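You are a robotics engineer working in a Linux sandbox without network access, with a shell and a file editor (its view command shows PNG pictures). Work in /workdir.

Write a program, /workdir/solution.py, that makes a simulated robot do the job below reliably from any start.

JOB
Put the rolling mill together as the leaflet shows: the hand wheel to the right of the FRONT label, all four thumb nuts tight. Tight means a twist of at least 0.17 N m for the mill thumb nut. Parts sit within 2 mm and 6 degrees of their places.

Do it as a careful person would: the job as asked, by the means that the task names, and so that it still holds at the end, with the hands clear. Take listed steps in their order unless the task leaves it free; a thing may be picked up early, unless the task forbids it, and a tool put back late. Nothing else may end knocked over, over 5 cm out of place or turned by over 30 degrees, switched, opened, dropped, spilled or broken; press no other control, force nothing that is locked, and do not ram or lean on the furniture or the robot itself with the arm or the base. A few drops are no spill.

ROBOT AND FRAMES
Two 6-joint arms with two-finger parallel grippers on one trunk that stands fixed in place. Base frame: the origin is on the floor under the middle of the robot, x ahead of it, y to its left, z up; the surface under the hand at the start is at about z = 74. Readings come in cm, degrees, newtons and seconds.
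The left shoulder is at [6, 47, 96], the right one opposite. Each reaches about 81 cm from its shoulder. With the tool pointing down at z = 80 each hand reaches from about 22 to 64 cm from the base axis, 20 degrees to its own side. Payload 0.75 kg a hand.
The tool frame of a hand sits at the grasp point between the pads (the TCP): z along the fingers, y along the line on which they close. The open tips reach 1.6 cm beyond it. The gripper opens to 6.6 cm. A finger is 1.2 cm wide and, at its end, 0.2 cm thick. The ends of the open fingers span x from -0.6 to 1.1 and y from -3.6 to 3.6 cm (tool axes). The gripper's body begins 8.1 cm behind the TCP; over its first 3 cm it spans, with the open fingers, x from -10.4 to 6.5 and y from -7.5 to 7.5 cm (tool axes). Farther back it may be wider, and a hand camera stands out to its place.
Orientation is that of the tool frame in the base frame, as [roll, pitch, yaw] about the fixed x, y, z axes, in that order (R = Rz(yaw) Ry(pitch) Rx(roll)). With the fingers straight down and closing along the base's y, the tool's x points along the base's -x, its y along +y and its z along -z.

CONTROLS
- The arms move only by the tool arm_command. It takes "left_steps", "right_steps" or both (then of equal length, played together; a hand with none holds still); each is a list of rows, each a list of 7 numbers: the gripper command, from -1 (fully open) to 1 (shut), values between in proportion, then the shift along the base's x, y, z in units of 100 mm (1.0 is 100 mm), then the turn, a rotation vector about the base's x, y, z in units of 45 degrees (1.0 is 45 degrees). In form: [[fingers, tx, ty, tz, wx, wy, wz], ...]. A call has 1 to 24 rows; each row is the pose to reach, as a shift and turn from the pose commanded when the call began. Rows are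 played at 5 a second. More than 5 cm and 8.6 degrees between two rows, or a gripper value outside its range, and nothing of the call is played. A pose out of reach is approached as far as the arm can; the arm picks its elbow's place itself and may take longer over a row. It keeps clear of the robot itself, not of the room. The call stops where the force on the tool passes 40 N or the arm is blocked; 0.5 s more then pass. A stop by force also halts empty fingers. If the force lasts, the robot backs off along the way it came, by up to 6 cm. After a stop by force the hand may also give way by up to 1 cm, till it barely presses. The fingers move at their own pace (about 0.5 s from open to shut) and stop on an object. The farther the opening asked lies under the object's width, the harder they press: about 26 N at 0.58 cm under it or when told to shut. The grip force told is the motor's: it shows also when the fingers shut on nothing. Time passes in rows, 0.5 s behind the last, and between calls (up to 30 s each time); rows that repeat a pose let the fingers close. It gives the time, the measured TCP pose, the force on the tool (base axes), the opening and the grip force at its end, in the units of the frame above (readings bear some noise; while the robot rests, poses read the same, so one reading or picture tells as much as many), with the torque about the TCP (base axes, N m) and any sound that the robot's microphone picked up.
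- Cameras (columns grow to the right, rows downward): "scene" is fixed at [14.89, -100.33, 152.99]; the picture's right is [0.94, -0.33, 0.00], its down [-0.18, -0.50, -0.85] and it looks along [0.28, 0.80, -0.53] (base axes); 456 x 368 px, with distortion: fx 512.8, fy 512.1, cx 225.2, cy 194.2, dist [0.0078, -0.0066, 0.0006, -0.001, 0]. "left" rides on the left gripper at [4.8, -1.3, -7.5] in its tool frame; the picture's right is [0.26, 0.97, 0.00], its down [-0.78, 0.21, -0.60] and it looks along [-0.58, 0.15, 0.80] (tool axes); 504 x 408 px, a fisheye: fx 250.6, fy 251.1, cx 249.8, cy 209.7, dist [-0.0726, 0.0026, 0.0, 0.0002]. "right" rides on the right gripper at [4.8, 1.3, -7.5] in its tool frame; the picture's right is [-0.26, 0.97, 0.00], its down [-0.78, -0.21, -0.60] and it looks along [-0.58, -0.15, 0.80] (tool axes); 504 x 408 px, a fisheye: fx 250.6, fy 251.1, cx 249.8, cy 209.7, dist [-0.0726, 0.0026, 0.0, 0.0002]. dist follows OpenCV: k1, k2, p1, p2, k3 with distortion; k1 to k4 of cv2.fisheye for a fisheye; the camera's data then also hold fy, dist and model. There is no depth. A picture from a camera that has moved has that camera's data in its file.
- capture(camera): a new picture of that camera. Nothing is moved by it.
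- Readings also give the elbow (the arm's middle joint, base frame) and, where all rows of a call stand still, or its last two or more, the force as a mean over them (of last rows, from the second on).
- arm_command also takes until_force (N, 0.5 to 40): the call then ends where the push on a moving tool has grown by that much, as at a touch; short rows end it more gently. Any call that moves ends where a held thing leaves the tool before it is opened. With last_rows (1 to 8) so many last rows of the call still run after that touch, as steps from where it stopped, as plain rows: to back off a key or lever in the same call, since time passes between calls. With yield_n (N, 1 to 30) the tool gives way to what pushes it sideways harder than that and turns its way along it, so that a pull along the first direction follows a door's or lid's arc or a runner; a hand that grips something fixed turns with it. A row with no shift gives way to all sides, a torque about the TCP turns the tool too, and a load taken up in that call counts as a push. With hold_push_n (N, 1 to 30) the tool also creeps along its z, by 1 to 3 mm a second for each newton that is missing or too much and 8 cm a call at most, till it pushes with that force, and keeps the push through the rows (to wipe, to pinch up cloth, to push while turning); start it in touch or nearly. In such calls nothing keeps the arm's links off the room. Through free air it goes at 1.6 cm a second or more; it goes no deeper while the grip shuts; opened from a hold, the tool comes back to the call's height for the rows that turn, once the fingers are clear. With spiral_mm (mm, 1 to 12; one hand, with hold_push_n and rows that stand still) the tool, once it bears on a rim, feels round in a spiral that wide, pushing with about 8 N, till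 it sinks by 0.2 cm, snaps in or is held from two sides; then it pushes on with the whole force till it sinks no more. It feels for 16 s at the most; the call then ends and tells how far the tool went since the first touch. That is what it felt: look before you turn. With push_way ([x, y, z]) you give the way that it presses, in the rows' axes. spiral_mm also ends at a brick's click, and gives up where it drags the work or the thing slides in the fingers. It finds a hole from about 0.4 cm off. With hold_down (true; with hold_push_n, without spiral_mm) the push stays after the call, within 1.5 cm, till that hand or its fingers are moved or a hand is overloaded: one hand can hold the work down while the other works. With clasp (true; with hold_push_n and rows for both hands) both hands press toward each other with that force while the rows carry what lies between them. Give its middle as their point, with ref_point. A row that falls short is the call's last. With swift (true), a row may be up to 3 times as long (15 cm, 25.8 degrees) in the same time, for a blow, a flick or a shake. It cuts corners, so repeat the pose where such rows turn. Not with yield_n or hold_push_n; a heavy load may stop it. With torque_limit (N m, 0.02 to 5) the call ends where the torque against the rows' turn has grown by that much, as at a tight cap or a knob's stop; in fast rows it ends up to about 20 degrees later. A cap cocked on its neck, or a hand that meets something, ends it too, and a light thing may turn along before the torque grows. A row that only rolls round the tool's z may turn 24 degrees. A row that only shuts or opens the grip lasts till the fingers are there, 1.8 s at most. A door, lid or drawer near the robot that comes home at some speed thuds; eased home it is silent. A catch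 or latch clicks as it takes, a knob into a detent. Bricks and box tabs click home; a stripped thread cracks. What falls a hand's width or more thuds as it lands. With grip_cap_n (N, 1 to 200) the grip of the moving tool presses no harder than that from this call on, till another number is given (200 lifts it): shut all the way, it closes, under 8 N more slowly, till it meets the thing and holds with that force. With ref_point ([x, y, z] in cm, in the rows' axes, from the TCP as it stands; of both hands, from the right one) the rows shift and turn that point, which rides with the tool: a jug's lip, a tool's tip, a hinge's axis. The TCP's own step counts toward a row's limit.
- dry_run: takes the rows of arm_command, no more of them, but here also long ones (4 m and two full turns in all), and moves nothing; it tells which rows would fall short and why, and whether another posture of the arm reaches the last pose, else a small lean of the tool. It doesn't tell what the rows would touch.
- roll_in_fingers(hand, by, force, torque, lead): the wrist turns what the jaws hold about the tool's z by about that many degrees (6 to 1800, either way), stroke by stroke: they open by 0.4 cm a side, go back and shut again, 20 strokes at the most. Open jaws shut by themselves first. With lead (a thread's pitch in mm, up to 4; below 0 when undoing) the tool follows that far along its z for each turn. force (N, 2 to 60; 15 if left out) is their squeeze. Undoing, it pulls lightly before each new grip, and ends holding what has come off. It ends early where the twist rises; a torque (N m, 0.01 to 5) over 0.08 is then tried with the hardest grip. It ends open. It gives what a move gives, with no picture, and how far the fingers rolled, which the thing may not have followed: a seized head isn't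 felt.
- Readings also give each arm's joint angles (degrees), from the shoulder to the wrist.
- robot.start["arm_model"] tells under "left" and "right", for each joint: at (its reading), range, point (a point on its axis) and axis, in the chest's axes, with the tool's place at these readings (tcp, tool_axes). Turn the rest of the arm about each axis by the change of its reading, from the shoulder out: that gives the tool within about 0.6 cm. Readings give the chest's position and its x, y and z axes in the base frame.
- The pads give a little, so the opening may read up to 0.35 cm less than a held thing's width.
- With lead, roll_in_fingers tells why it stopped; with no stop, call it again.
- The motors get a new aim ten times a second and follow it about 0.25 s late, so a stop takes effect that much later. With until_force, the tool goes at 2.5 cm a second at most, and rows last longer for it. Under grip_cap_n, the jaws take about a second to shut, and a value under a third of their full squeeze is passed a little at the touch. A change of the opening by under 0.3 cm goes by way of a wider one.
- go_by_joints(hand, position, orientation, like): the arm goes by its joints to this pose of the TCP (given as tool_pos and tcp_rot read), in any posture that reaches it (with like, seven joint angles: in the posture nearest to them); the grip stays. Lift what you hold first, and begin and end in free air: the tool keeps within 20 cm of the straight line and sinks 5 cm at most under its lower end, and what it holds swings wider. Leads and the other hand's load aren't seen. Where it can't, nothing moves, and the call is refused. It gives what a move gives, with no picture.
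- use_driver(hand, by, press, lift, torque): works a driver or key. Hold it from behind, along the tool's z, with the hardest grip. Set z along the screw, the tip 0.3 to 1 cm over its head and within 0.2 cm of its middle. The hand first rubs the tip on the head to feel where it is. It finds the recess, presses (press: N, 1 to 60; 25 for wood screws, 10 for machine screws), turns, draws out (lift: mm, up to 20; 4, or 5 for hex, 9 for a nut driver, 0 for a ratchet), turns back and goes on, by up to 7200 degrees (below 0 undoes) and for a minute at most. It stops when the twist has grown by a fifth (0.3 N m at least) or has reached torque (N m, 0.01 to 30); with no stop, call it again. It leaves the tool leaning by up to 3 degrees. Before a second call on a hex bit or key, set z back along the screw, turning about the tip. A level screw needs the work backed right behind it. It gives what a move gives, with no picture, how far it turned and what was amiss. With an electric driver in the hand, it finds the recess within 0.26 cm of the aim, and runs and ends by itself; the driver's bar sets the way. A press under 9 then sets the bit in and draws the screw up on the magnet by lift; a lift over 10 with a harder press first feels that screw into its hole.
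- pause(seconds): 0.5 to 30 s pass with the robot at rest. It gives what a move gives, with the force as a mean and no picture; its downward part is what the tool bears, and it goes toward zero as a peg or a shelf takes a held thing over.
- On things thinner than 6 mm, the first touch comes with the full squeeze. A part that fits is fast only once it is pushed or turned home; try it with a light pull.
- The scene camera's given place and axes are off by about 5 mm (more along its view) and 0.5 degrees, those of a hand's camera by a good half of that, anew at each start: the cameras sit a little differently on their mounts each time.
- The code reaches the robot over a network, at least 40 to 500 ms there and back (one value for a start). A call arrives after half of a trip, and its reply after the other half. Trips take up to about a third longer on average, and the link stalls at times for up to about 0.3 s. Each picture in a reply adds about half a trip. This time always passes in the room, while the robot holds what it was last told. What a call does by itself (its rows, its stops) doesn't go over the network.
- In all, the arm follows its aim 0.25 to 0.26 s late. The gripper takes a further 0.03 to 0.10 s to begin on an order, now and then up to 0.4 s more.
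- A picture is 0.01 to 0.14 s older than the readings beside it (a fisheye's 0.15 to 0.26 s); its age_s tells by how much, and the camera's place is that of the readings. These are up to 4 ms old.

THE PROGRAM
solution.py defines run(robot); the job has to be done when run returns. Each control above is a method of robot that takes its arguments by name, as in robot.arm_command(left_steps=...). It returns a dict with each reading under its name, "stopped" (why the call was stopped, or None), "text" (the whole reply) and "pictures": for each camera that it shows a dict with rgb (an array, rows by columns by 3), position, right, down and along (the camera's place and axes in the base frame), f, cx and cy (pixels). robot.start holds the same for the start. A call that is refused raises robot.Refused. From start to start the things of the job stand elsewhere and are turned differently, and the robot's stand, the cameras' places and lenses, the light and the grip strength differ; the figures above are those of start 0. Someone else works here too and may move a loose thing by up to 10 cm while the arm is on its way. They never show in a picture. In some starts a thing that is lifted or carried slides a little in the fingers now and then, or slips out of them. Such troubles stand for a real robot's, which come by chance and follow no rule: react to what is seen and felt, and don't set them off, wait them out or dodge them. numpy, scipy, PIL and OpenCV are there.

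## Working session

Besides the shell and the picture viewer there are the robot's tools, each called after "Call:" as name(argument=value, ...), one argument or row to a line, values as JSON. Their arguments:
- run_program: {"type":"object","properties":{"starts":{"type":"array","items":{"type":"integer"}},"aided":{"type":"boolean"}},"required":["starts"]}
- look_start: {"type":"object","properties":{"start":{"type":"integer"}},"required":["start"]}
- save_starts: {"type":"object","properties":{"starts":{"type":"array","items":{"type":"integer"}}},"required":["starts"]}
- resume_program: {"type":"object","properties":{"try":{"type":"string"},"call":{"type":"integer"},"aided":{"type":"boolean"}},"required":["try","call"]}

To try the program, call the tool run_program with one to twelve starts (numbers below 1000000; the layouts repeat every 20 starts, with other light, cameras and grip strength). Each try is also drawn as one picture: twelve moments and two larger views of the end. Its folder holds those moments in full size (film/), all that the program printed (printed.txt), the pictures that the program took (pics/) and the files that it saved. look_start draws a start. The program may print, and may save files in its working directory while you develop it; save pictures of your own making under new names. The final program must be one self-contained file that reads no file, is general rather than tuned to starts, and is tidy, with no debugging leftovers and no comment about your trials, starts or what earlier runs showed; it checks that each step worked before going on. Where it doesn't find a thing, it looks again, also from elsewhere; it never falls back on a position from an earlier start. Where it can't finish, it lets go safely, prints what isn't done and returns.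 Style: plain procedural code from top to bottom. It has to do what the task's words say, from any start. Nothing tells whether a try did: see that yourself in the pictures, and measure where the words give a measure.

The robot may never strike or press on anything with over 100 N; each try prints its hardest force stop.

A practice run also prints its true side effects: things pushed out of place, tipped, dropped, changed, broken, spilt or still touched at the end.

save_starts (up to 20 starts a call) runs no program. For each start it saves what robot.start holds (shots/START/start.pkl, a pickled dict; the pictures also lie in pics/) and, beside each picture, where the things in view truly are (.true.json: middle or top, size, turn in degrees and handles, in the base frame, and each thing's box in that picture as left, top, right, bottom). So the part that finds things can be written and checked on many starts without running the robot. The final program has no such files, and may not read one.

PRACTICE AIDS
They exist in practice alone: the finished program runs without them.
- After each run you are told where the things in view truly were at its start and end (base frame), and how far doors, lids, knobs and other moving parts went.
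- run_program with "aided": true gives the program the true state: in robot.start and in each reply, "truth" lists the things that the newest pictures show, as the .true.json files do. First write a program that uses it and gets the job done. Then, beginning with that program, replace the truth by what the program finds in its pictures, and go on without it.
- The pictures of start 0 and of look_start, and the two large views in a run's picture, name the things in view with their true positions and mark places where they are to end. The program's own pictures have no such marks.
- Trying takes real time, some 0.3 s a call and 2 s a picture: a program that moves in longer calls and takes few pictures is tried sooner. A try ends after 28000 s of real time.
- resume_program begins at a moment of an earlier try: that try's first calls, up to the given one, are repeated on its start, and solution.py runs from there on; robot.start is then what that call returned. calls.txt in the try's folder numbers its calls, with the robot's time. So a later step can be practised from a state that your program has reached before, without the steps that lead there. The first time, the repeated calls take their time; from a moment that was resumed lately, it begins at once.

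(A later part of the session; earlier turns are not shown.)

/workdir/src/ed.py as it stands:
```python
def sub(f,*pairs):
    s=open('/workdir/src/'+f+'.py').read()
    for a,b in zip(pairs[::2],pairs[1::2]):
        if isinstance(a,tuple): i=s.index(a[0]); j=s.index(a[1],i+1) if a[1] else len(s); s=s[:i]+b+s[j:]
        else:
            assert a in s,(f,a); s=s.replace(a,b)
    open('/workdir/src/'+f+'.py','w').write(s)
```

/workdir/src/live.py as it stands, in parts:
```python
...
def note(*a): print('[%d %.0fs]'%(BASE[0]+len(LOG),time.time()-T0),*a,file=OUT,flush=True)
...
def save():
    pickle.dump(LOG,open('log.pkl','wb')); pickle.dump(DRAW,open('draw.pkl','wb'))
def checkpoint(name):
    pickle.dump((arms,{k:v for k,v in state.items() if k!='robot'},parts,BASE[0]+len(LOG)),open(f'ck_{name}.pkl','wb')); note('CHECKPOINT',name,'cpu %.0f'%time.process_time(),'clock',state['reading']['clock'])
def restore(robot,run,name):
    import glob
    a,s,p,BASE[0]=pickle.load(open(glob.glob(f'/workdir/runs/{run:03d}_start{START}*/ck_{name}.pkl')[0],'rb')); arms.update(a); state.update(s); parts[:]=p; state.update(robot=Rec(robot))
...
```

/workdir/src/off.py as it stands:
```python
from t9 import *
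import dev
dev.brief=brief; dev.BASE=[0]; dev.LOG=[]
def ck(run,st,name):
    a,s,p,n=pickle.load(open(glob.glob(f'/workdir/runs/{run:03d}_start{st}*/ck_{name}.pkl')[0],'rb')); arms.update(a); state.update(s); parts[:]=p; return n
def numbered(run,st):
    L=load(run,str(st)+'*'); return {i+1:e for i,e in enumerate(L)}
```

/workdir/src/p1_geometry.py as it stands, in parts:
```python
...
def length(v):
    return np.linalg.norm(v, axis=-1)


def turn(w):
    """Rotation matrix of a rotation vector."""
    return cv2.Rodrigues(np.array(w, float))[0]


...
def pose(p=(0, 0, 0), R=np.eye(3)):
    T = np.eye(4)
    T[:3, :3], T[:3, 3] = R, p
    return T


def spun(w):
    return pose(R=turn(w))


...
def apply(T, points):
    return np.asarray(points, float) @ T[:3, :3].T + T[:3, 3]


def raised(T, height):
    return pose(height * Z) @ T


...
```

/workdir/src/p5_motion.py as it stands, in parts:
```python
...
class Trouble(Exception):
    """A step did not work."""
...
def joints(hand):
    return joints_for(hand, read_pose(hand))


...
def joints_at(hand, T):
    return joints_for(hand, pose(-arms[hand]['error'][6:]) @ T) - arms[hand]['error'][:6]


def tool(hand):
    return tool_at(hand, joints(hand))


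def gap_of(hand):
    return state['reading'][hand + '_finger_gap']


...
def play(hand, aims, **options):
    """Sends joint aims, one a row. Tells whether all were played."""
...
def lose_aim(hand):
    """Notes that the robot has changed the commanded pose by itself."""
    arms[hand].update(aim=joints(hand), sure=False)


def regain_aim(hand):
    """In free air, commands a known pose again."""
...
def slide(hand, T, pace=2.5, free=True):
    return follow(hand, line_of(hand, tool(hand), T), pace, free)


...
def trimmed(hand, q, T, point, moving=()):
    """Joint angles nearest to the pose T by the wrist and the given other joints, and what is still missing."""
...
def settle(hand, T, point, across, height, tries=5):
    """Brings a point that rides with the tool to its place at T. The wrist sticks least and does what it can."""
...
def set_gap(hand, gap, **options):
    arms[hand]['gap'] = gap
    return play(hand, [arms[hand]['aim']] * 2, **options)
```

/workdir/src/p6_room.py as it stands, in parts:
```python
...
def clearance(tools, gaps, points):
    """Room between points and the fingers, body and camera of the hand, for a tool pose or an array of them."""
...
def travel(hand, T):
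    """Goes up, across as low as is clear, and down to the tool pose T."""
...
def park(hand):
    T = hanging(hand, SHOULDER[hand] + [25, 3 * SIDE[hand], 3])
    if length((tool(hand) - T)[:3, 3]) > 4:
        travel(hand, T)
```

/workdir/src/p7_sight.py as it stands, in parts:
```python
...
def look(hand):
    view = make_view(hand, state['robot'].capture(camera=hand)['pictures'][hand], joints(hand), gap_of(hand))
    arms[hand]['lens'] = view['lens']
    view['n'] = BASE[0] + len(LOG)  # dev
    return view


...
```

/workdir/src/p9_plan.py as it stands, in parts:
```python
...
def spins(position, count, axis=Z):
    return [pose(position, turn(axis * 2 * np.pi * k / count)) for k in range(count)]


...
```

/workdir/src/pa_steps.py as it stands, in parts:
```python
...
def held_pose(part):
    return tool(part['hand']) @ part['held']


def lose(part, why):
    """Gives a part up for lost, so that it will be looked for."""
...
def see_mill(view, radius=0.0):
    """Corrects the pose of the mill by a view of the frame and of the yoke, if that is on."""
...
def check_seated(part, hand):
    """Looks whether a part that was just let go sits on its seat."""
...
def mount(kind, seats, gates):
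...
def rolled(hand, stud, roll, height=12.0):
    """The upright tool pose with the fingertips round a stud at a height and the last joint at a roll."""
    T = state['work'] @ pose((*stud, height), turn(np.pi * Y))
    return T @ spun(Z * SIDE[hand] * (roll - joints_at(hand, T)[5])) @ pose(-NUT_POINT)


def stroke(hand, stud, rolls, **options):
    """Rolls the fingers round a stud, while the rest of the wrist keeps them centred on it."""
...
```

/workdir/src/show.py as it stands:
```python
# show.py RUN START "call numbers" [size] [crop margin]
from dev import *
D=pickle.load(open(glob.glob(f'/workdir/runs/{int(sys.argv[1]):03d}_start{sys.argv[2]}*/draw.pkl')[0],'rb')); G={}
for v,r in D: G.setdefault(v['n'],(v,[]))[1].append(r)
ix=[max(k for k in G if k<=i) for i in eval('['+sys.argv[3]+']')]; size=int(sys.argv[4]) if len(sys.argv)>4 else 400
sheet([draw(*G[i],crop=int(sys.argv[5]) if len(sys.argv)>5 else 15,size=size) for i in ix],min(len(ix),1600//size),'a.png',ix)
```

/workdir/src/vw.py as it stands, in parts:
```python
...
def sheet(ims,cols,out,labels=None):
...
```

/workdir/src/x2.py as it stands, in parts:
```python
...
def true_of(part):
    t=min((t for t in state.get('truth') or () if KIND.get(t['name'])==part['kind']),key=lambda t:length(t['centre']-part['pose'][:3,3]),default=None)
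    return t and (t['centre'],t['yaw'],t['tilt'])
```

View /workdir/v/a.png

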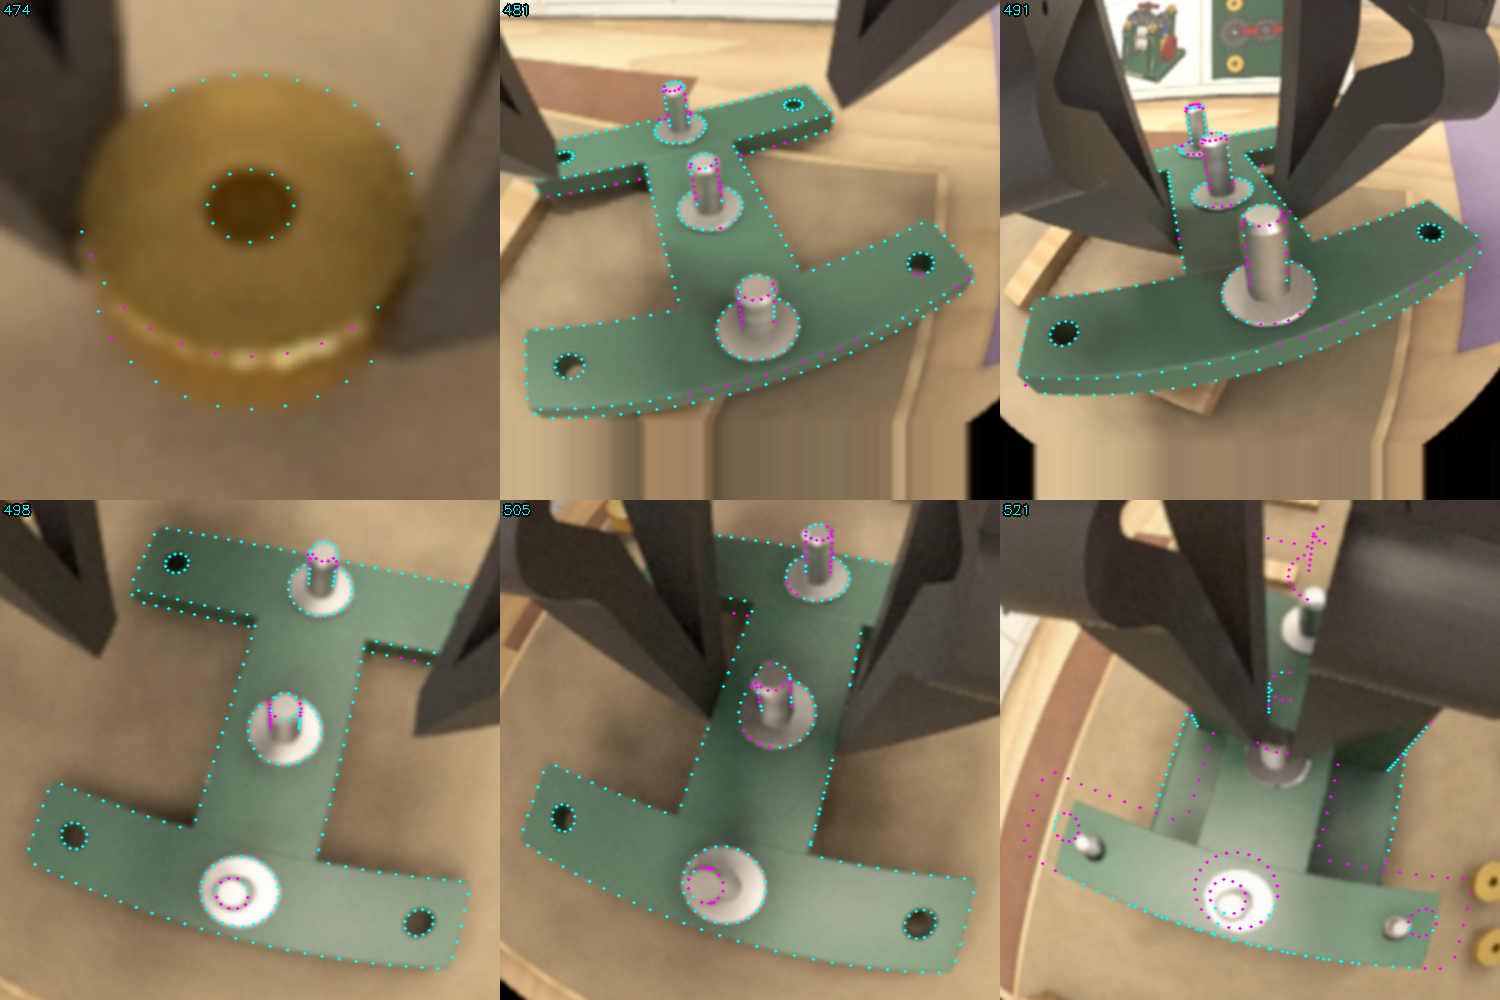

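```bash
cd /workdir/src; cat >> off.py <<'E'
def moves(run,st,base,a,b,h='left'):
    L=numbered(run,st)
    for n in range(a,b+1):
        e=L[n-base]; r=e['r']
        if e['kind']=='move': print(n,r['clock'],len(e['k'].get(h+'_steps',[])),r[h+'_tool_pos'],r[h+'_force'],r[h+'_wrist_torque'],r[h+'_finger_gap'],r[h+'_finger_force'],r[h+'_joint angles'][-1])
E
python - <<'E'
from off import *
moves(18,19,449,502,514)
E
python show.py 18 19 "508,514" 500
```

```text
502 673.3 1 [41.3, -2.22, 76.69] [-4.3, 6.5, -1.2] [0.01, -0.02, 0.08] 4.5 0.1 141.2
503 674.6 2 [41.34, -2.27, 76.71] [6.9, -9.3, 0.9] [0.18, 0.18, -0.08] 2.98 26.0 141.2
504 675.9 3 [41.13, -1.92, 78.19] [3.7, -5.4, -8.7] [-0.07, -0.02, -0.09] 2.98 26.0 141.6
506 681.9 24 [48.28, 13.23, 92.63] [15.9, -14.7, -3.3] [-0.05, 0.01, 0.06] 2.98 26.1 -19.5
507 684.0 7 [48.95, 16.65, 90.83] [3.8, -2.8, -1.3] [0.06, 0.07, -0.03] 2.98 25.8 -53.7
509 685.5 2 [49.07, 16.59, 89.86] [1.0, -1.6, 0.7] [0.08, 0.0, -0.01] 2.95 26.5 -53.6
510 686.4 1 [49.08, 16.61, 89.88] [3.1, -2.5, -2.8] [-0.09, 0.02, -0.1] 2.98 26.2 -53.2
511 687.3 1 [49.12, 16.63, 89.91] [9.5, -8.8, 0.6] [0.01, 0.16, -0.01] 2.98 26.0 -53.1
512 688.2 1 [49.0, 16.78, 89.85] [4.2, -2.9, -3.9] [-0.02, -0.03, -0.08] 0.72 26.2 -52.9
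513 689.0 1 [49.12, 16.77, 89.8] [5.7, -4.9, -3.6] [-0.03, 0.14, -0.07] 0.74 26.2 -52.4
```

View /workdir/v/a.png

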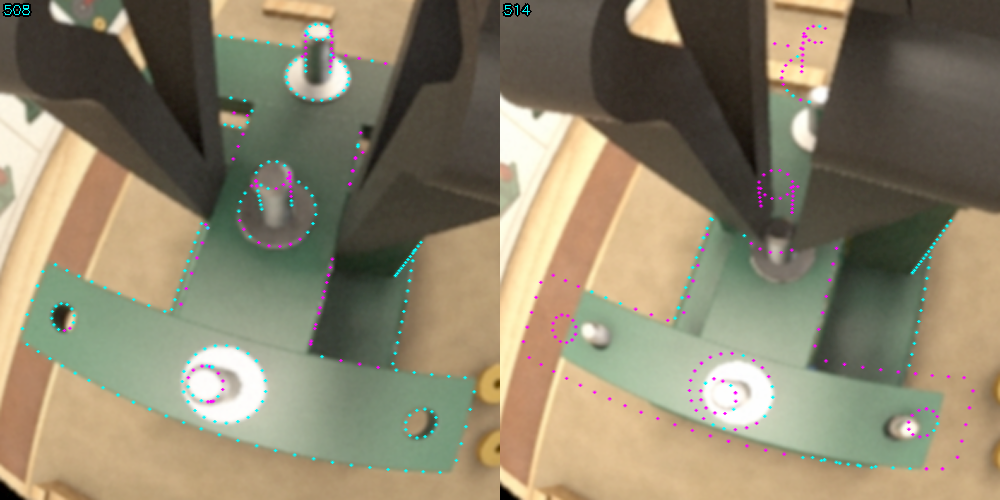

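```bash
cd /workdir/src; export OMP_NUM_THREADS=1 OPENBLAS_NUM_THREADS=1
python - <<'E'
from ed import sub
sub('p9_plan',"        around = np.vstack([around, apply(places[k], SHAPES[kind]['cloud'])])\n","",
"    return [np.array(column) for column in zip(*rows)]\n","""    grips, widths, costs, exact = (np.array(column) for column in zip(*rows))
    room = clearance(grips, widths + PLAY, SHAPES[kind]['cloud'])
    return [column[room > 0.1] for column in (grips, widths, costs + 4 * np.maximum(0.4 - room, 0), exact)]
""","'bronze': (-0.25,)","'bronze': (-0.35,)","'cap': (0.65,)","'cap': (0.55,)","(-1.0 * Z, X, 3.0","(-1.1 * Z, X, 3.0","(0.05 * Z, axis, 2.35","(-0.1 * Z, axis, 2.35")
sub('p5_motion',"""        arm['aim'] = batch[-1]
        if state['reading']['stopped']:
            lose_aim(hand)
            return False
""","""        arm['aim'] = batch[-1]
        if state['reading']['stopped']:
            lose_aim(hand)
        if arm['load'] and gap_of(hand) < 0.55 * arm['load']['width']:
            lose(arm['load'], 'slipped from the fingers')
        if state['reading']['stopped']:
            return False
""")
sub('pa_steps',"part.update(hand=hand, held=","part.update(hand=hand, width=width, held=",
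"    slide(hand, raised(T, -0.2) @ inv(part['held']), 0.6, free=False)\n","""    slide(hand, raised(T, 0.6) @ inv(part['held']))
    for height in (-0.1, -0.45):
        if (held_pose(part) - T)[2, 3] > 0.25:
            slide(hand, raised(T, height) @ inv(part['held']), 0.6, free=False)
""","raised(T, 1.2) @","raised(T, 1.6) @")
E
python t16.py "[19]"
```

```text
19 [48. 19.] 0| brL(9.0) doL(7.4) geL(5.3) nuL(4.8) yoR(13.2) haR(4.8) 10
```

Call:
resume_program(
  try="016_start19",
  call=449,
  aided=true,
)

```text
start 19: the program ran to its end; ended at 1057 s after 288 calls; force stops 0; side effects: none; picture: runs/019_start19/film.png
truly, at the start (base frame, cm): bronze bearing block middle [58.4, 25.3, 75.6], turned 24.0 degrees; bronze bearing block middle [29.4, 52.8, 74.8], turned 13.0 degrees; hand wheel roller middle [50.4, 38.1, 77.9], turned -90.0 degrees; double bearing block middle [42.3, 41.9, 76.3], turned 130.0 degrees; double bearing block middle [65.7, 29.8, 75.5], turned 163.0 degrees; plain roller middle [57.7, 39.0, 77.9], turned -90.0 degrees; blue bearing cap middle [64.7, 36.8, 75.2], turned -41.0 degrees; blue bearing cap middle [36.7, 39.9, 76.0], turned -44.0 degrees; mill yoke middle [58.0, -5.0, 77.1], turned 37.0 degrees; adjusting gear middle [30.7, -13.2, 75.6], turned 50.0 degrees; adjusting gear middle [41.8, -3.1, 75.8], turned 76.0 degrees; gap handle middle [41.8, -15.6, 76.4], turned -175.0 degrees; mill thumb nut middle [35.0, 24.0, 75.5], turned -90.0 degrees; mill thumb nut middle [36.2, 19.9, 75.5], turned 67.0 degrees; mill thumb nut middle [34.2, 11.8, 75.5], turned -70.0 degrees; mill thumb nut middle [36.2, 3.0, 75.5], turned 131.0 degrees
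truly, at the end (base frame, cm): hand wheel roller middle [49.1, 16.7, 79.7], turned -90.0 degrees; double bearing block middle [49.1, 13.4, 81.3], turned 90.0 degrees; plain roller middle [49.1, 17.6, 82.8], turned -90.0 degrees; blue bearing cap middle [49.1, 13.4, 84.1], turned 89.0 degrees; mill yoke middle [49.2, 17.6, 86.7], turned 90.0 degrees; adjusting gear middle [30.7, -13.4, 75.5], turned 50.0 degrees; adjusting gear middle [42.4, 32.0, 75.8], turned 131.0 degrees; gap handle middle [41.8, -15.6, 76.4], turned -175.0 degrees; mill thumb nut middle [53.4, 21.8, 87.5], turned -4.0 degrees; mill thumb nut middle [53.4, 13.4, 87.5], turned -89.0 degrees; mill thumb nut middle [44.8, 13.5, 87.5], turned -48.0 degrees; mill thumb nut middle [44.8, 21.9, 86.9], turned 152.0 degrees; mill frame middle [49.1, 17.7, 81.1], turned -90.0 degrees; brown work board middle [46.0, 17.9, 75.9], turned -90.0 degrees; rolling mill leaflet middle [79.4, 12.5, 87.3], turned -88.0 degrees
```

```bash
cd /workdir; ./lg 19 19
```

```text
[449 1s] plan yoke [57.41 -5.45 76.96 13.65 7.16 125.39] cost 20.4 right [39.16 -1.31 76.15 0. 0. 180.] lean 26 35 .7 3
[449 2s] plan gear [41.16 -3.43 75.83 .08 -.61 8.22] cost 5.3 left [41.58 31.68 75.8 0. 0. 60.] lean 10 10 2.0 19
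[465 20s] plan nut [35.56 2.68 75.52 -1.89 -.96 -2.13] cost 5.1 left [32.99 30.22 75.5 0. 0. 30.] lean 2 0 2.35 18
[478 35s] plan yoke [57.41 -5.45 76.96 13.65 7.16 125.39] cost 12.4 right [39.16 -1.31 76.15 0. 0. 180.] lean 26 35 .7 3
[496 52s] plan yoke [39.31 -1.26 76.15 0. 0. 180.] cost .9 left seat lean 5 5 3.0 2
[514 79s] feel [-.2 .15 2.07] [5.7, -4.2, -5.3] 2.98
[515 88s] feel [-.06 -.02 2.13] [.9, -2.2, -6.4] 2.98
[524 106s] feel [-.21 .11 1.44] [.8, -1.3, -2.8] 2.98
[530 112s] SEATED .55 322 [0. 0. -0. .04 .22 .03] ([49.1, 17.7, 86.7], 90.0, 0)
[530 112s] CHECKPOINT 8 cpu 7 clock 706.6
[530 112s] plan nut [35.71 19.63 75.55 2.76 -2.87 -1.2] cost .4 left seat lean 9 5 2.35 2
[556 137s] feel [.14 -.13 .45] [-3.4, 1.9, -1.3] 2.28
[557 143s] feel [-.17 0. .11] [-11.7, 7.0, -2.8] 2.28
[562 148s] SEATED .62 60 [.05 -.08 -.24 2.08 2.72 -.1] ([53.3, 13.5, 87.5], -89.0, 0)
[562 148s] CHECKPOINT 9 cpu 8 clock 754.7
[562 148s] plan nut [34.37 23.78 75.54 -3.13 1.63 3.65] cost .1 left seat lean 4 1 2.35 2
[599 179s] SEATED .52 61 [.03 .06 -.1 -3.72 -.89 .17] ([53.3, 21.9, 87.5], -4.0, 0)
[599 179s] CHECKPOINT 10 cpu 9 clock 799.4
[599 179s] plan nut [33.66 11.51 75.53 -.28 -2.59 1.48] cost .0 left seat lean 3 0 2.35 2
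[623 201s] SEATED .75 62 [-.1 .14 -.05 -.16 -2.03 -.18] ([44.7, 13.5, 87.5], -47.0, 0)
[623 201s] CHECKPOINT 11 cpu 9 clock 826.4
[623 201s] plan nut [33.15 30.05 75.5 0. 0. 30.] cost .0 left seat lean 0 0 2.35 2
[644 226s] feel [-.15 .05 -.15] [7.4, -5.0, 2.8] 2.29
[649 231s] SEATED .70 61 [-.06 .14 -.08 -.61 -2.26 .93] ([44.7, 21.9, 87.5], 178.0, 0)
[649 231s] CHECKPOINT 12 cpu 10 clock 860.7
[655 245s] stroke 0 2.3 2.24 [-.16, -.09, .11] [-7.0, 5.0, -.8] -164.28171985010184 [-4.28 4.27 11.81] 874.2
[660 259s] stroke 1 2.24 2.24 [-.15, -.16, .1] [2.6, -2.6, -3.2] -164.52560015406578 [-4.2 4.24 11.9] 885.6
[666 271s] stroke 2 2.27 2.24 [-.09, .11, .11] [1.7, -1.1, -.4] -164.20957801217142 [-4.36 4.27 11.91] 897.4
[670 282s] stroke 3 2.26 2.24 [-.12, -.01, .08] [-3.1, 1.7, .6] -164.44743058855548 [-4.33 4.25 11.92] 907.3
[674 293s] stroke 4 2.27 2.26 [-.05, .03, .12] [2.6, -1.5, -.4] -164.5655001794745 [-4.3 4.27 11.96] 917.3
[678 305s] stroke 5 2.27 2.24 [-.06, -.03, .08] [1.1, -.3, .0] -164.42008000103615 [-4.23 4.22 12.02] 927.1
[683 318s] stroke 6 2.26 2.26 [.02, .13, .14] [.0, -.2, .1] -164.72617993487617 [-4.46 4.3 11.91] 938.6
[688 329s] !! arm_command stopped in row 7 (left hand): the held thing left the tool; the commanded pose is now the measured one []
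[688 329s] stroke 7 2.29 .0 [.01, .01, -.07] [-.8, -1.2, 2.7] 20.78010217919283 [-6.23 4.23 11.88] 949.0
[698 342s] stroke 8 2.32 2.32 [-.08, -.03, .13] [-3.0, 1.0, .2] -164.25752012058493 [-4.28 4.26 12.04] 965.2
[703 355s] !! arm_command stopped in row 12 (left hand): the held thing left the tool; the commanded pose is now the measured one []
[703 355s] stroke 9 2.32 .0 [-.02, -.09, -.07] [2.5, -1.5, .4] -68.5308079530803 [-4.1 6.17 11.96] 977.3
[710 367s] stroke 10 2.34 2.34 [-.11, -.03, .12] [-.5, .0, -.6] -164.12125101244266 [-4.31 4.25 11.98] 991.3
[716 378s] stroke 11 2.33 2.34 [-.03, -.09, .12] [-4.2, 1.9, .1] -164.25212393755936 [-4.33 4.25 12.07] 1003.2
[720 391s] stroke 12 2.33 2.35 [.02, -.09, .09] [3.1, -1.4, -.3] -164.3288322004074 [-4.27 4.25 12.1] 1015.0
[724 405s] stroke 13 2.33 2.33 [-.03, .01, .17] [.2, -.2, -.3] -164.45984554386985 [-4.31 4.27 12.12] 1026.7
[729 417s] stroke 14 2.34 2.35 [-.1, -.11, .11] [-2.1, 1.6, -.1] -164.1742221413802 [-4.32 4.24 12.13] 1037.9
[734 432s] stroke 15 2.33 2.34 [-.04, .0, .16] [-4.0, 2.4, 1.0] -164.6386455091854 [-4.28 4.24 11.82] 1050.8
```

```bash
cd /workdir; cat > solution.py <<'E'
exec(open('/workdir/src/live.py').read())
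def yaw(stud):
    state['robot'].capture(camera='left'); return true_of(dict(kind='nut',pose=state['work']@pose((*stud,12))))
def st(tag,stud,hand='left'):
    r=state['reading']; note(tag,gap_of(hand),r['left_finger_force'],r[hand+'_wrist_torque'][2],'%.1f'%(joints(hand)[5]/DEG),apply(inv(state['work'])@tool(hand),NUT_POINT)-(*stud,12),yaw(stud))
def run(robot):
  try:
    restore(robot,19,12); hand='left'
    for stud,force,lim in ((STUDS[3],15,.07),(STUDS[2],200,.12)):
        rolls = SIDE[hand] * np.linspace(-165, 165, 15) * DEG
        arms[hand]['gap'] = 4.0
        travel(hand, rolled(hand, stud, rolls[0], 15))
        see_mill(look(hand), 0.6)
        slide(hand, rolled(hand, stud, rolls[0], 12.2))
        for count in range(10):
            settle(hand, rolled(hand, stud, rolls[0]), NUT_POINT, 0.1, 0.2)
            set_gap(hand, 0, grip_cap_n=force)
            done=stroke(hand, stud, rolls[1:], torque_limit=lim); st('stroke %d'%count,stud)
            set_gap(hand, 3.5, grip_cap_n=200)
            regain_aim(hand)
            stroke(hand, stud, np.linspace(arms[hand]['aim'][5], rolls[0], 15)[1:])
            if not done and count>4: break
        for lim in (.15,.2,.25,.3,.4):
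            r0=joints(hand)[5]
            settle(hand, rolled(hand, stud, r0), NUT_POINT, 0.1, 0.2)
            set_gap(hand, 0); st('shut',stud)
            stroke(hand, stud, r0-np.arange(1,16)*2*DEG, torque_limit=lim); st('final %.2f'%lim,stud)
            set_gap(hand, 3.5); regain_aim(hand)
        slide(hand, raised(tool(hand), 3)); st('end',stud)
  except Exception: note(traceback.format_exc())
  finally: save()
E
sed -i "s/\[:110\]/[:150]/" src/live.py
```

```text
(no output)
```

Call:
resume_program(
  try="019_start19",
  call=649,
  aided=true,
)

```text
start 19: the program ran to its end; ended at 1114 s after 153 calls; force stops 0; side effects: none; picture: runs/020_start19/film.png
truly, at the start (base frame, cm): bronze bearing block middle [58.4, 25.3, 75.6], turned 24.0 degrees; bronze bearing block middle [29.4, 52.8, 74.8], turned 13.0 degrees; hand wheel roller middle [50.4, 38.1, 77.9], turned -90.0 degrees; double bearing block middle [42.3, 41.9, 76.3], turned 130.0 degrees; double bearing block middle [65.7, 29.8, 75.5], turned 163.0 degrees; plain roller middle [57.7, 39.0, 77.9], turned -90.0 degrees; blue bearing cap middle [64.7, 36.8, 75.2], turned -41.0 degrees; blue bearing cap middle [36.7, 39.9, 76.0], turned -44.0 degrees; mill yoke middle [58.0, -5.0, 77.1], turned 37.0 degrees; adjusting gear middle [30.7, -13.2, 75.6], turned 50.0 degrees; adjusting gear middle [41.8, -3.1, 75.8], turned 76.0 degrees; gap handle middle [41.8, -15.6, 76.4], turned -175.0 degrees; mill thumb nut middle [35.0, 24.0, 75.5], turned -90.0 degrees; mill thumb nut middle [36.2, 19.9, 75.5], turned 67.0 degrees; mill thumb nut middle [34.2, 11.8, 75.5], turned -70.0 degrees; mill thumb nut middle [36.2, 3.0, 75.5], turned 131.0 degrees
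truly, at the end (base frame, cm): bronze bearing block middle [49.0, 13.4, 79.0], turned 89.0 degrees; hand wheel roller middle [49.0, 16.7, 79.7], turned -90.0 degrees; double bearing block middle [49.1, 21.9, 81.3], turned 90.0 degrees; double bearing block middle [49.1, 13.4, 81.3], turned 90.0 degrees; plain roller middle [49.1, 17.6, 82.8], turned -90.0 degrees; blue bearing cap middle [49.1, 13.5, 84.1], turned 89.0 degrees; blue bearing cap middle [49.1, 21.9, 84.1], turned -90.0 degrees; mill yoke middle [49.1, 17.6, 86.7], turned 90.0 degrees; adjusting gear middle [30.7, -13.4, 75.5], turned 50.0 degrees; adjusting gear middle [42.4, 32.0, 75.8], turned 129.0 degrees; gap handle middle [41.8, -15.6, 76.4], turned -175.0 degrees; mill thumb nut middle [53.4, 21.9, 87.5], turned -8.0 degrees; mill thumb nut middle [53.3, 13.5, 87.5], turned -89.0 degrees; mill thumb nut middle [44.7, 13.5, 86.9], turned -130.0 degrees; mill thumb nut middle [44.8, 21.9, 86.9], turned 151.0 degrees; mill frame middle [49.1, 17.7, 81.1], turned -90.0 degrees
```

```bash
cd /workdir; ./lg 20 19
```

```text
[657 219s] stroke 0 2.24 14.0 .12 -164.7 [-.04 .11 -.36] ([44.7, 21.9, 87.4], -158.0, 0)
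[663 236s] stroke 1 2.22 15.4 .1 -164.2 [.09 .06 .11] ([44.7, 21.9, 87.3], -124.0, 0)
[669 252s] stroke 2 2.23 14.5 .12 -164.9 [0. .07 -.24] ([44.7, 21.9, 87.2], -88.0, 0)
[675 266s] stroke 3 2.24 15.2 .1 -164.6 [-0. .1 .19] ([44.7, 21.9, 87.1], -52.0, 0)
[681 282s] stroke 4 2.23 14.5 .12 -164.7 [.05 .09 -.15] ([44.7, 21.9, 87.0], -16.0, 0)
[688 298s] stroke 5 2.23 15.3 .11 -164.7 [.04 .08 .1] ([44.7, 21.9, 86.9], 18.0, 0)
[692 315s] !! arm_command stopped in row 14 (left hand): the held thing left the tool; the commanded pose is now the measured one []
[693 315s] stroke 6 .0 20.0 -.09 -161.7 [1.7 .42 .61] ([44.7, 21.9, 86.9], 154.0, 0)
[699 321s] shut 2.29 25.6 .03 164.2 [.04 -.03 -.12] ([44.7, 21.9, 86.9], 154.0, 0)
[700 329s] !! arm_command stopped in row 9 (left hand): the torque grew by the amount asked; the commanded pose is now the measured one []
[701 330s] final .15 2.2 26.1 -.1 148.9 [0. -.06 -.12] ([44.7, 21.9, 86.9], 153.0, 0)
[705 335s] shut 2.2 26.2 .04 149.2 [-.02 -.03 -.12] ([44.7, 21.9, 86.9], 153.0, 0)
[706 337s] !! arm_command stopped in row 3 (left hand): the torque grew by the amount asked; the commanded pose is now the measured one []
[707 338s] final .20 2.21 26.0 -.16 147.3 [-.01 -.07 -.12] ([44.7, 21.9, 86.9], 153.0, 0)
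[711 343s] shut 2.21 26.2 .01 147.3 [-.03 0. -.11] ([44.7, 21.9, 86.9], 153.0, 0)
[712 347s] !! arm_command stopped in row 4 (left hand): the torque grew by the amount asked; the commanded pose is now the measured one []
[713 348s] final .25 2.24 26.1 -.1 142.8 [-.03 .01 -.12] ([44.7, 21.9, 86.9], 152.0, 0)
[717 352s] shut 2.24 26.2 .04 143.2 [-.04 .03 -.12] ([44.7, 21.9, 86.9], 152.0, 0)
[719 363s] final .30 2.2 26.0 .17 113.9 [-.12 -.14 -.11] ([44.7, 21.9, 86.9], 152.0, 0)
[723 368s] shut 2.21 26.6 .1 112.8 [-.1 .05 -.05] ([44.7, 21.9, 86.9], 152.0, 0)
[725 378s] final .40 2.27 26.7 .23 84.0 [-.11 .04 -.06] ([44.7, 21.9, 86.9], 151.0, 0)
[728 381s] end 3.47 .0 .02 83.5 [.24 -.1 2.93] ([44.7, 21.9, 86.9], 151.0, 0)
[735 394s] stroke 0 2.26 26.1 .12 -164.6 [-.02 .06 -.05] ([44.7, 13.5, 87.4], -16.0, 0)
[740 409s] stroke 1 2.2 26.0 .11 -164.3 [.08 -0. -.01] ([44.7, 13.5, 87.3], 13.0, 0)
[745 423s] stroke 2 2.21 25.6 .08 -164.3 [-.1 .08 .01] ([44.7, 13.5, 87.2], 47.0, 0)
[750 438s] stroke 3 2.21 25.7 .09 -164.3 [-.03 .05 -0.] ([44.7, 13.5, 87.1], 82.0, 0)
[756 453s] stroke 4 2.21 25.8 .12 -164.1 [-.03 .06 .04] ([44.7, 13.5, 87.1], 118.0, 0)
[761 467s] stroke 5 2.21 25.9 .07 -164.3 [.01 .04 0.] ([44.7, 13.5, 87.0], 155.0, 0)
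[766 480s] !! arm_command stopped in row 14 (left hand): the torque grew by the amount asked; the commanded pose is now the measured one []
[767 481s] stroke 6 2.26 26.7 -.13 -130.5 [.03 .12 .05] ([44.7, 13.5, 86.9], -128.0, 0)
[772 488s] shut 2.2 25.8 -.09 164.7 [.01 -.02 .15] ([44.7, 13.5, 86.9], -128.0, 0)
[773 491s] !! arm_command stopped in row 3 (left hand): the torque grew by the amount asked; the commanded pose is now the measured one []
[774 492s] final .15 2.2 26.0 -.11 162.1 [.02 -.1 .14] ([44.7, 13.5, 86.9], -128.0, 0)
[778 496s] shut 2.21 26.1 .0 162.2 [-.01 -.06 .14] ([44.7, 13.5, 86.9], -128.0, 0)
[779 499s] !! arm_command stopped in row 3 (left hand): the torque grew by the amount asked; the commanded pose is now the measured one []
[780 500s] final .20 2.22 26.0 -.09 160.7 [-.03 -.02 .14] ([44.7, 13.5, 86.9], -128.0, 0)
[784 505s] shut 2.22 25.9 .03 160.8 [-.05 -0. .13] ([44.7, 13.5, 86.9], -128.0, 0)
[786 515s] final .25 2.22 25.7 .12 131.2 [-.1 .09 .15] ([44.7, 13.5, 86.9], -129.0, 0)
[789 520s] shut 2.22 25.8 .0 130.8 [-.14 .03 .12] ([44.7, 13.5, 86.9], -129.0, 0)
[791 534s] final .30 2.27 26.1 .25 101.3 [-.2 -.17 .13] ([44.7, 13.5, 86.9], -129.0, 0)
[797 541s] shut 2.27 25.8 -.01 100.9 [-.11 .02 .11] ([44.7, 13.5, 86.9], -129.0, 0)
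[799 553s] final .40 2.29 26.1 .21 71.8 [-.11 .06 .13] ([44.7, 13.5, 86.9], -130.0, 0)
[802 556s] end 3.49 .1 .05 70.8 [-.1 .06 3.1] ([44.7, 13.5, 86.9], -130.0, 0)
```

```bash
cd /workdir/src
python - <<'E'
from off import *
L=numbered(18,19); ims=[]
for n in (491,): ims.append(up(L[n-449]['pic']['rgb'][::-1,::-1][0:200,120:380],3))
import glob
print([g for g in glob.glob('/workdir/v/*')])
L=numbered(16,19)
ims+=[up(L[n]['pic']['rgb'][::-1,::-1][0:200,120:380],3) for n in (20,24,56)]
sheet(ims,2,'a.png')
E
```

```text
['/workdir/v/s1_scene.png', '/workdir/v/a.png', '/workdir/v/s0_right.png', '/workdir/v/s1_left.png', '/workdir/v/s0_scene.png', '/workdir/v/s1_right.png', '/workdir/v/b.png', '/workdir/v/s0_left.png']
```

View /workdir/v/a.png

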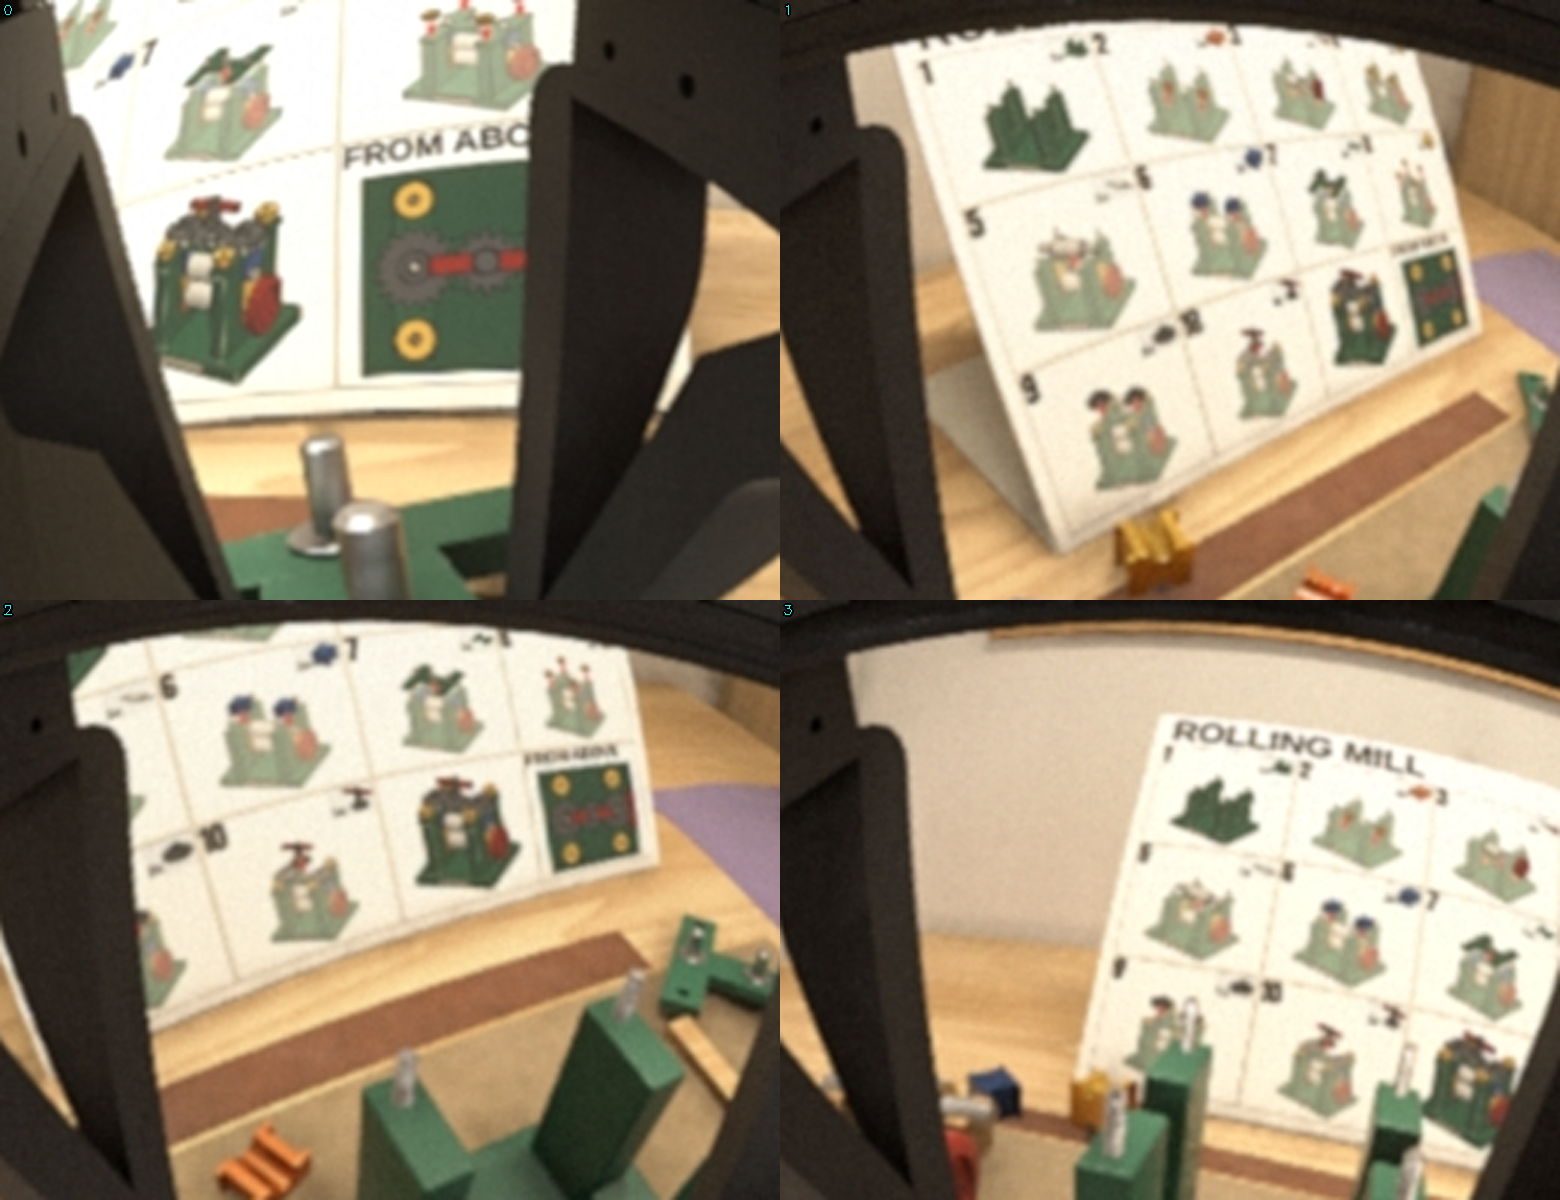

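```bash
cd /workdir/src; python - <<'E'
from ed import sub
sub('p9_plan',"('handle', spins((0, 0, 13.8), 12),","('handle', spins((0, 0, 13.85), 4)[1::2],","(*stud, 12.75), 16), (0.65,)","(*stud, 12.7), 16), (0.7,)","(0, y, 12.4)","(0, y, 12.45)","11.85","11.87")
sub('pa_steps',("NUT_POINT =",None),'''NUT_POINT = np.array([0.35, 0.0, 1.48])
NUT_DOWN = 12.08
# Twists in N m: that which tells that a nut is down, that with which it is tightened, and that which it must then bear.
SNUG, FIRM, TIGHT = 0.12, 0.3, 0.19


def rolled(hand, stud, roll, height=11.95):
    """The upright tool pose with the fingertips round a stud at a height and the last joint at a roll."""
    T = state['work'] @ pose((*stud, height), turn(np.pi * Y))
    ahead = (roll - joints_at(hand, T)[5] + np.pi) % (2 * np.pi) - np.pi
    return T @ spun(Z * SIDE[hand] * ahead) @ pose(-NUT_POINT)


def roll_to(hand, stud, roll, pace, **options):
    """Rolls the fingers round a stud, while the rest of the wrist keeps them centred on it."""
    q, aim, aims = joints(hand), arms[hand]['aim'], []
    for angle in np.linspace(aim[5], roll, int(abs(roll - aim[5]) / pace) + 2)[1:]:
        wrist = trimmed(hand, np.r_[q[:5], angle], rolled(hand, stud, angle), NUT_POINT)[0] - arms[hand]['lags'].mean(0)
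        aims.append(np.r_[aim[:3], wrist[3:5], angle])
    play(hand, aims, swift=pace > 8 * DEG, **options)


def twist(hand, stud, start, by, limit):
    """Grips a nut at a roll and turns it on, both in degrees. Tells whether its twist rose to the limit."""
    first, last = SIDE[hand] * DEG * np.array([start, start + by])
    roll_to(hand, stud, first, 23.8 * DEG)
    settle(hand, rolled(hand, stud, first), NUT_POINT, 0.1, 0.2)
    set_gap(hand, 0)
    if not 1.9 < gap_of(hand) < 2.7:
        set_gap(hand, 3.6)
        raise Trouble('a nut was missed')
    roll_to(hand, stud, last, by / 13.9 * DEG, torque_limit=limit)
    note('  twist', limit, gap_of(hand), state['reading'][hand + '_finger_force'], round(SIDE[hand] * joints(hand)[5] / DEG - start), apply(inv(state['work']) @ tool(hand), NUT_POINT) - (*stud, 12))  # dev
    met = 'torque' in (state['reading']['stopped'] or '')
    set_gap(hand, 3.6)
    if not arms[hand]['sure']:
        regain_aim(hand)
        slide(hand, rolled(hand, stud, joints(hand)[5]), free=False)
    return met


def tighten(stud):
    nut = min((part for part in parts if part['kind'] == 'nut' and part['seat'] is not None),
              key=lambda part: length(part['seat'][:2, 3] - stud))
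    hand = min(SIDE, key=lambda h: length(nut['pose'][:3, 3] - SHOULDER[h]))
    park(OTHER[hand])
    arms[hand]['gap'] = 4.0
    travel(hand, rolled(hand, stud, -165 * DEG * SIDE[hand], 15))
    see_mill(look(hand), 0.6)
    slide(hand, rolled(hand, stud, -165 * DEG * SIDE[hand], 12.1))
    for _ in range(14):
        if twist(hand, stud, -165, 330, SNUG):
            twist(hand, stud, -150, 20, FIRM)
            if twist(hand, stud, -140, 14, TIGHT):
                break
    else:
        raise Trouble('a nut does not come tight')
    slide(hand, raised(tool(hand), 3))
    nut['seat'] = pose((*stud, NUT_DOWN))
    check_seated(nut, hand)
''')
E
cat > ../solution.py <<'E'
exec(open('/workdir/src/live.py').read())
def run(robot):
  try:
    restore(robot,19,12)
    tighten(STUDS[0]); checkpoint('tight')
    for k,step in list(enumerate(STEPS))[13:]:
        mount(*step); checkpoint(k)
  except Exception: note(traceback.format_exc())
  finally: save()
E
```

```text
(no output)
```

Call:
resume_program(
  try="019_start19",
  call=649,
  aided=true,
)

```text
start 19: the program ran to its end; ended at 1088 s after 143 calls; force stops 0; side effects: mill handle is still touched; mill handle does not stay where it was left; picture: runs/021_start19/film.png
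truly, at the start (base frame, cm): bronze bearing block middle [58.4, 25.3, 75.6], turned 24.0 degrees; bronze bearing block middle [29.4, 52.8, 74.8], turned 13.0 degrees; hand wheel roller middle [50.4, 38.1, 77.9], turned -90.0 degrees; double bearing block middle [42.3, 41.9, 76.3], turned 130.0 degrees; double bearing block middle [65.7, 29.8, 75.5], turned 163.0 degrees; plain roller middle [57.7, 39.0, 77.9], turned -90.0 degrees; blue bearing cap middle [64.7, 36.8, 75.2], turned -41.0 degrees; blue bearing cap middle [36.7, 39.9, 76.0], turned -44.0 degrees; mill yoke middle [58.0, -5.0, 77.1], turned 37.0 degrees; adjusting gear middle [30.7, -13.2, 75.6], turned 50.0 degrees; adjusting gear middle [41.8, -3.1, 75.8], turned 76.0 degrees; gap handle middle [41.8, -15.6, 76.4], turned -175.0 degrees; mill thumb nut middle [35.0, 24.0, 75.5], turned -90.0 degrees; mill thumb nut middle [36.2, 19.9, 75.5], turned 67.0 degrees; mill thumb nut middle [34.2, 11.8, 75.5], turned -70.0 degrees; mill thumb nut middle [36.2, 3.0, 75.5], turned 131.0 degrees
truly, at the end (base frame, cm): hand wheel roller middle [49.0, 16.8, 79.7], turned -90.0 degrees; double bearing block middle [49.0, 13.5, 81.3], turned 90.0 degrees; plain roller middle [49.0, 17.7, 82.8], turned -90.0 degrees; blue bearing cap middle [49.0, 13.5, 84.1], turned 89.0 degrees; mill yoke middle [49.1, 17.6, 86.7], turned 90.0 degrees; adjusting gear middle [49.1, 21.8, 87.4], turned 79.0 degrees; adjusting gear middle [49.1, 13.4, 87.4], turned 79.0 degrees; gap handle middle [49.0, 17.8, 92.4], turned -89.0 degrees; mill thumb nut middle [53.3, 21.9, 87.5], turned -8.0 degrees; mill thumb nut middle [53.3, 13.5, 86.9], turned -117.0 degrees; mill thumb nut middle [44.7, 13.5, 87.5], turned -45.0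 degrees; mill thumb nut middle [44.7, 21.9, 87.5], turned 178.0 degrees; mill frame middle [49.0, 17.7, 81.1], turned -90.0 degrees; brown work board middle [46.0, 17.9, 75.9], turned -90.0 degrees; rolling mill leaflet middle [79.4, 12.5, 87.3], turned -88.0 degrees
```

```bash
cd /workdir; ./lg 21 19
```

```text
[659 29s] twist .12 2.21 26.4 329 [-.06 .11 -.21]
[665 52s] twist .12 2.2 26.2 329 [.15 .05 .11]
[674 77s] twist .12 2.22 26.1 329 [.08 .09 .09]
[683 105s] twist .12 2.2 26.1 330 [.18 .03 -.2]
[687 134s] twist .12 2.21 26.0 329 [0. .1 .06]
[691 157s] twist .12 2.22 25.9 329 [.1 .06 .06]
[697 178s] !! arm_command stopped in row 13 (left hand): the torque grew by the amount asked; the commanded pose is now the measured one []
[697 178s] twist .12 2.26 26.4 253 [-.05 .19 -.08]
[706 201s] twist .3 2.22 26.0 19 [-.08 .04 .01]
[711 217s] !! arm_command stopped in row 12 (left hand): the torque grew by the amount asked; the commanded pose is now the measured one []
[711 217s] twist .19 2.22 25.9 9 [-.05 -.09 -.19]
[717 223s] SEATED .47 60 [-.06 .03 .06 2.84 -.6 .94] ([53.3, 13.5, 86.9], -117.0, 0)
[717 223s] CHECKPOINT tight cpu 2 clock 985.2
[717 223s] plan gear [41.76 31.68 75.8 0. 0. 60.] cost .0 left seat lean 0 1 2.0 2
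[742 254s] SEATED .49 158 [-.01 -0. -.06 .57 .97 -.09] ([49.1, 13.4, 87.4], 79.0, 0)
[742 254s] CHECKPOINT 13 cpu 3 clock 1015.5
[742 254s] plan gear [29.95 -13.58 75.52 11.77 -.77 5.17] cost 3.4 left seat lean 20 30 2.0 2
[767 291s] SEATED .52 170 [.01 -.01 -.09 -.39 -.12 .28] ([49.1, 21.8, 87.4], 79.0, 0)
[767 291s] CHECKPOINT 14 cpu 4 clock 1045.8
[767 291s] plan handle [41.21 -15.97 76.42 -.33 .33 4.12] cost 4.9 right [34.52 -1.29 77.2 0. 0. 90.] lean 0 0 1.6 4
[782 311s] plan handle [34.59 -1.21 77.2 0. 0. 90.] cost .1 left seat lean 0 0 1.6 2
[792 331s] Traceback (most recent call last):
 File "solution.py", line 7, in run
 mount(*step); checkpoint(k)
 ~~~~~^^^^^^^
 File "/workdir/src/pa_steps.py", line 239, in mount
 insert(part, seat, gates)
 ~~~~~~^^^^^^^^^^^^^^^^^^^
 File "/workdir/src/pa_steps.py", line 187, in insert
 line_up(part, seat, gate + .4)
 ~~~~~~~^^^^^^^^^^^^^^^^^^^^^^^^
 File "/workdir/src/pa_steps.py", line 132, in line_up
 see_mill(view, .0 if tries else .6)
 ~~~~~~~~^^^^^^^^^^^^^^^^^^^^^^^^^^^^^
 File "/workdir/src/pa_steps.py", line 107, in see_mill
 raise Trouble('the mill is not where it was')
<run_path>.Trouble: the mill is not where it was
```

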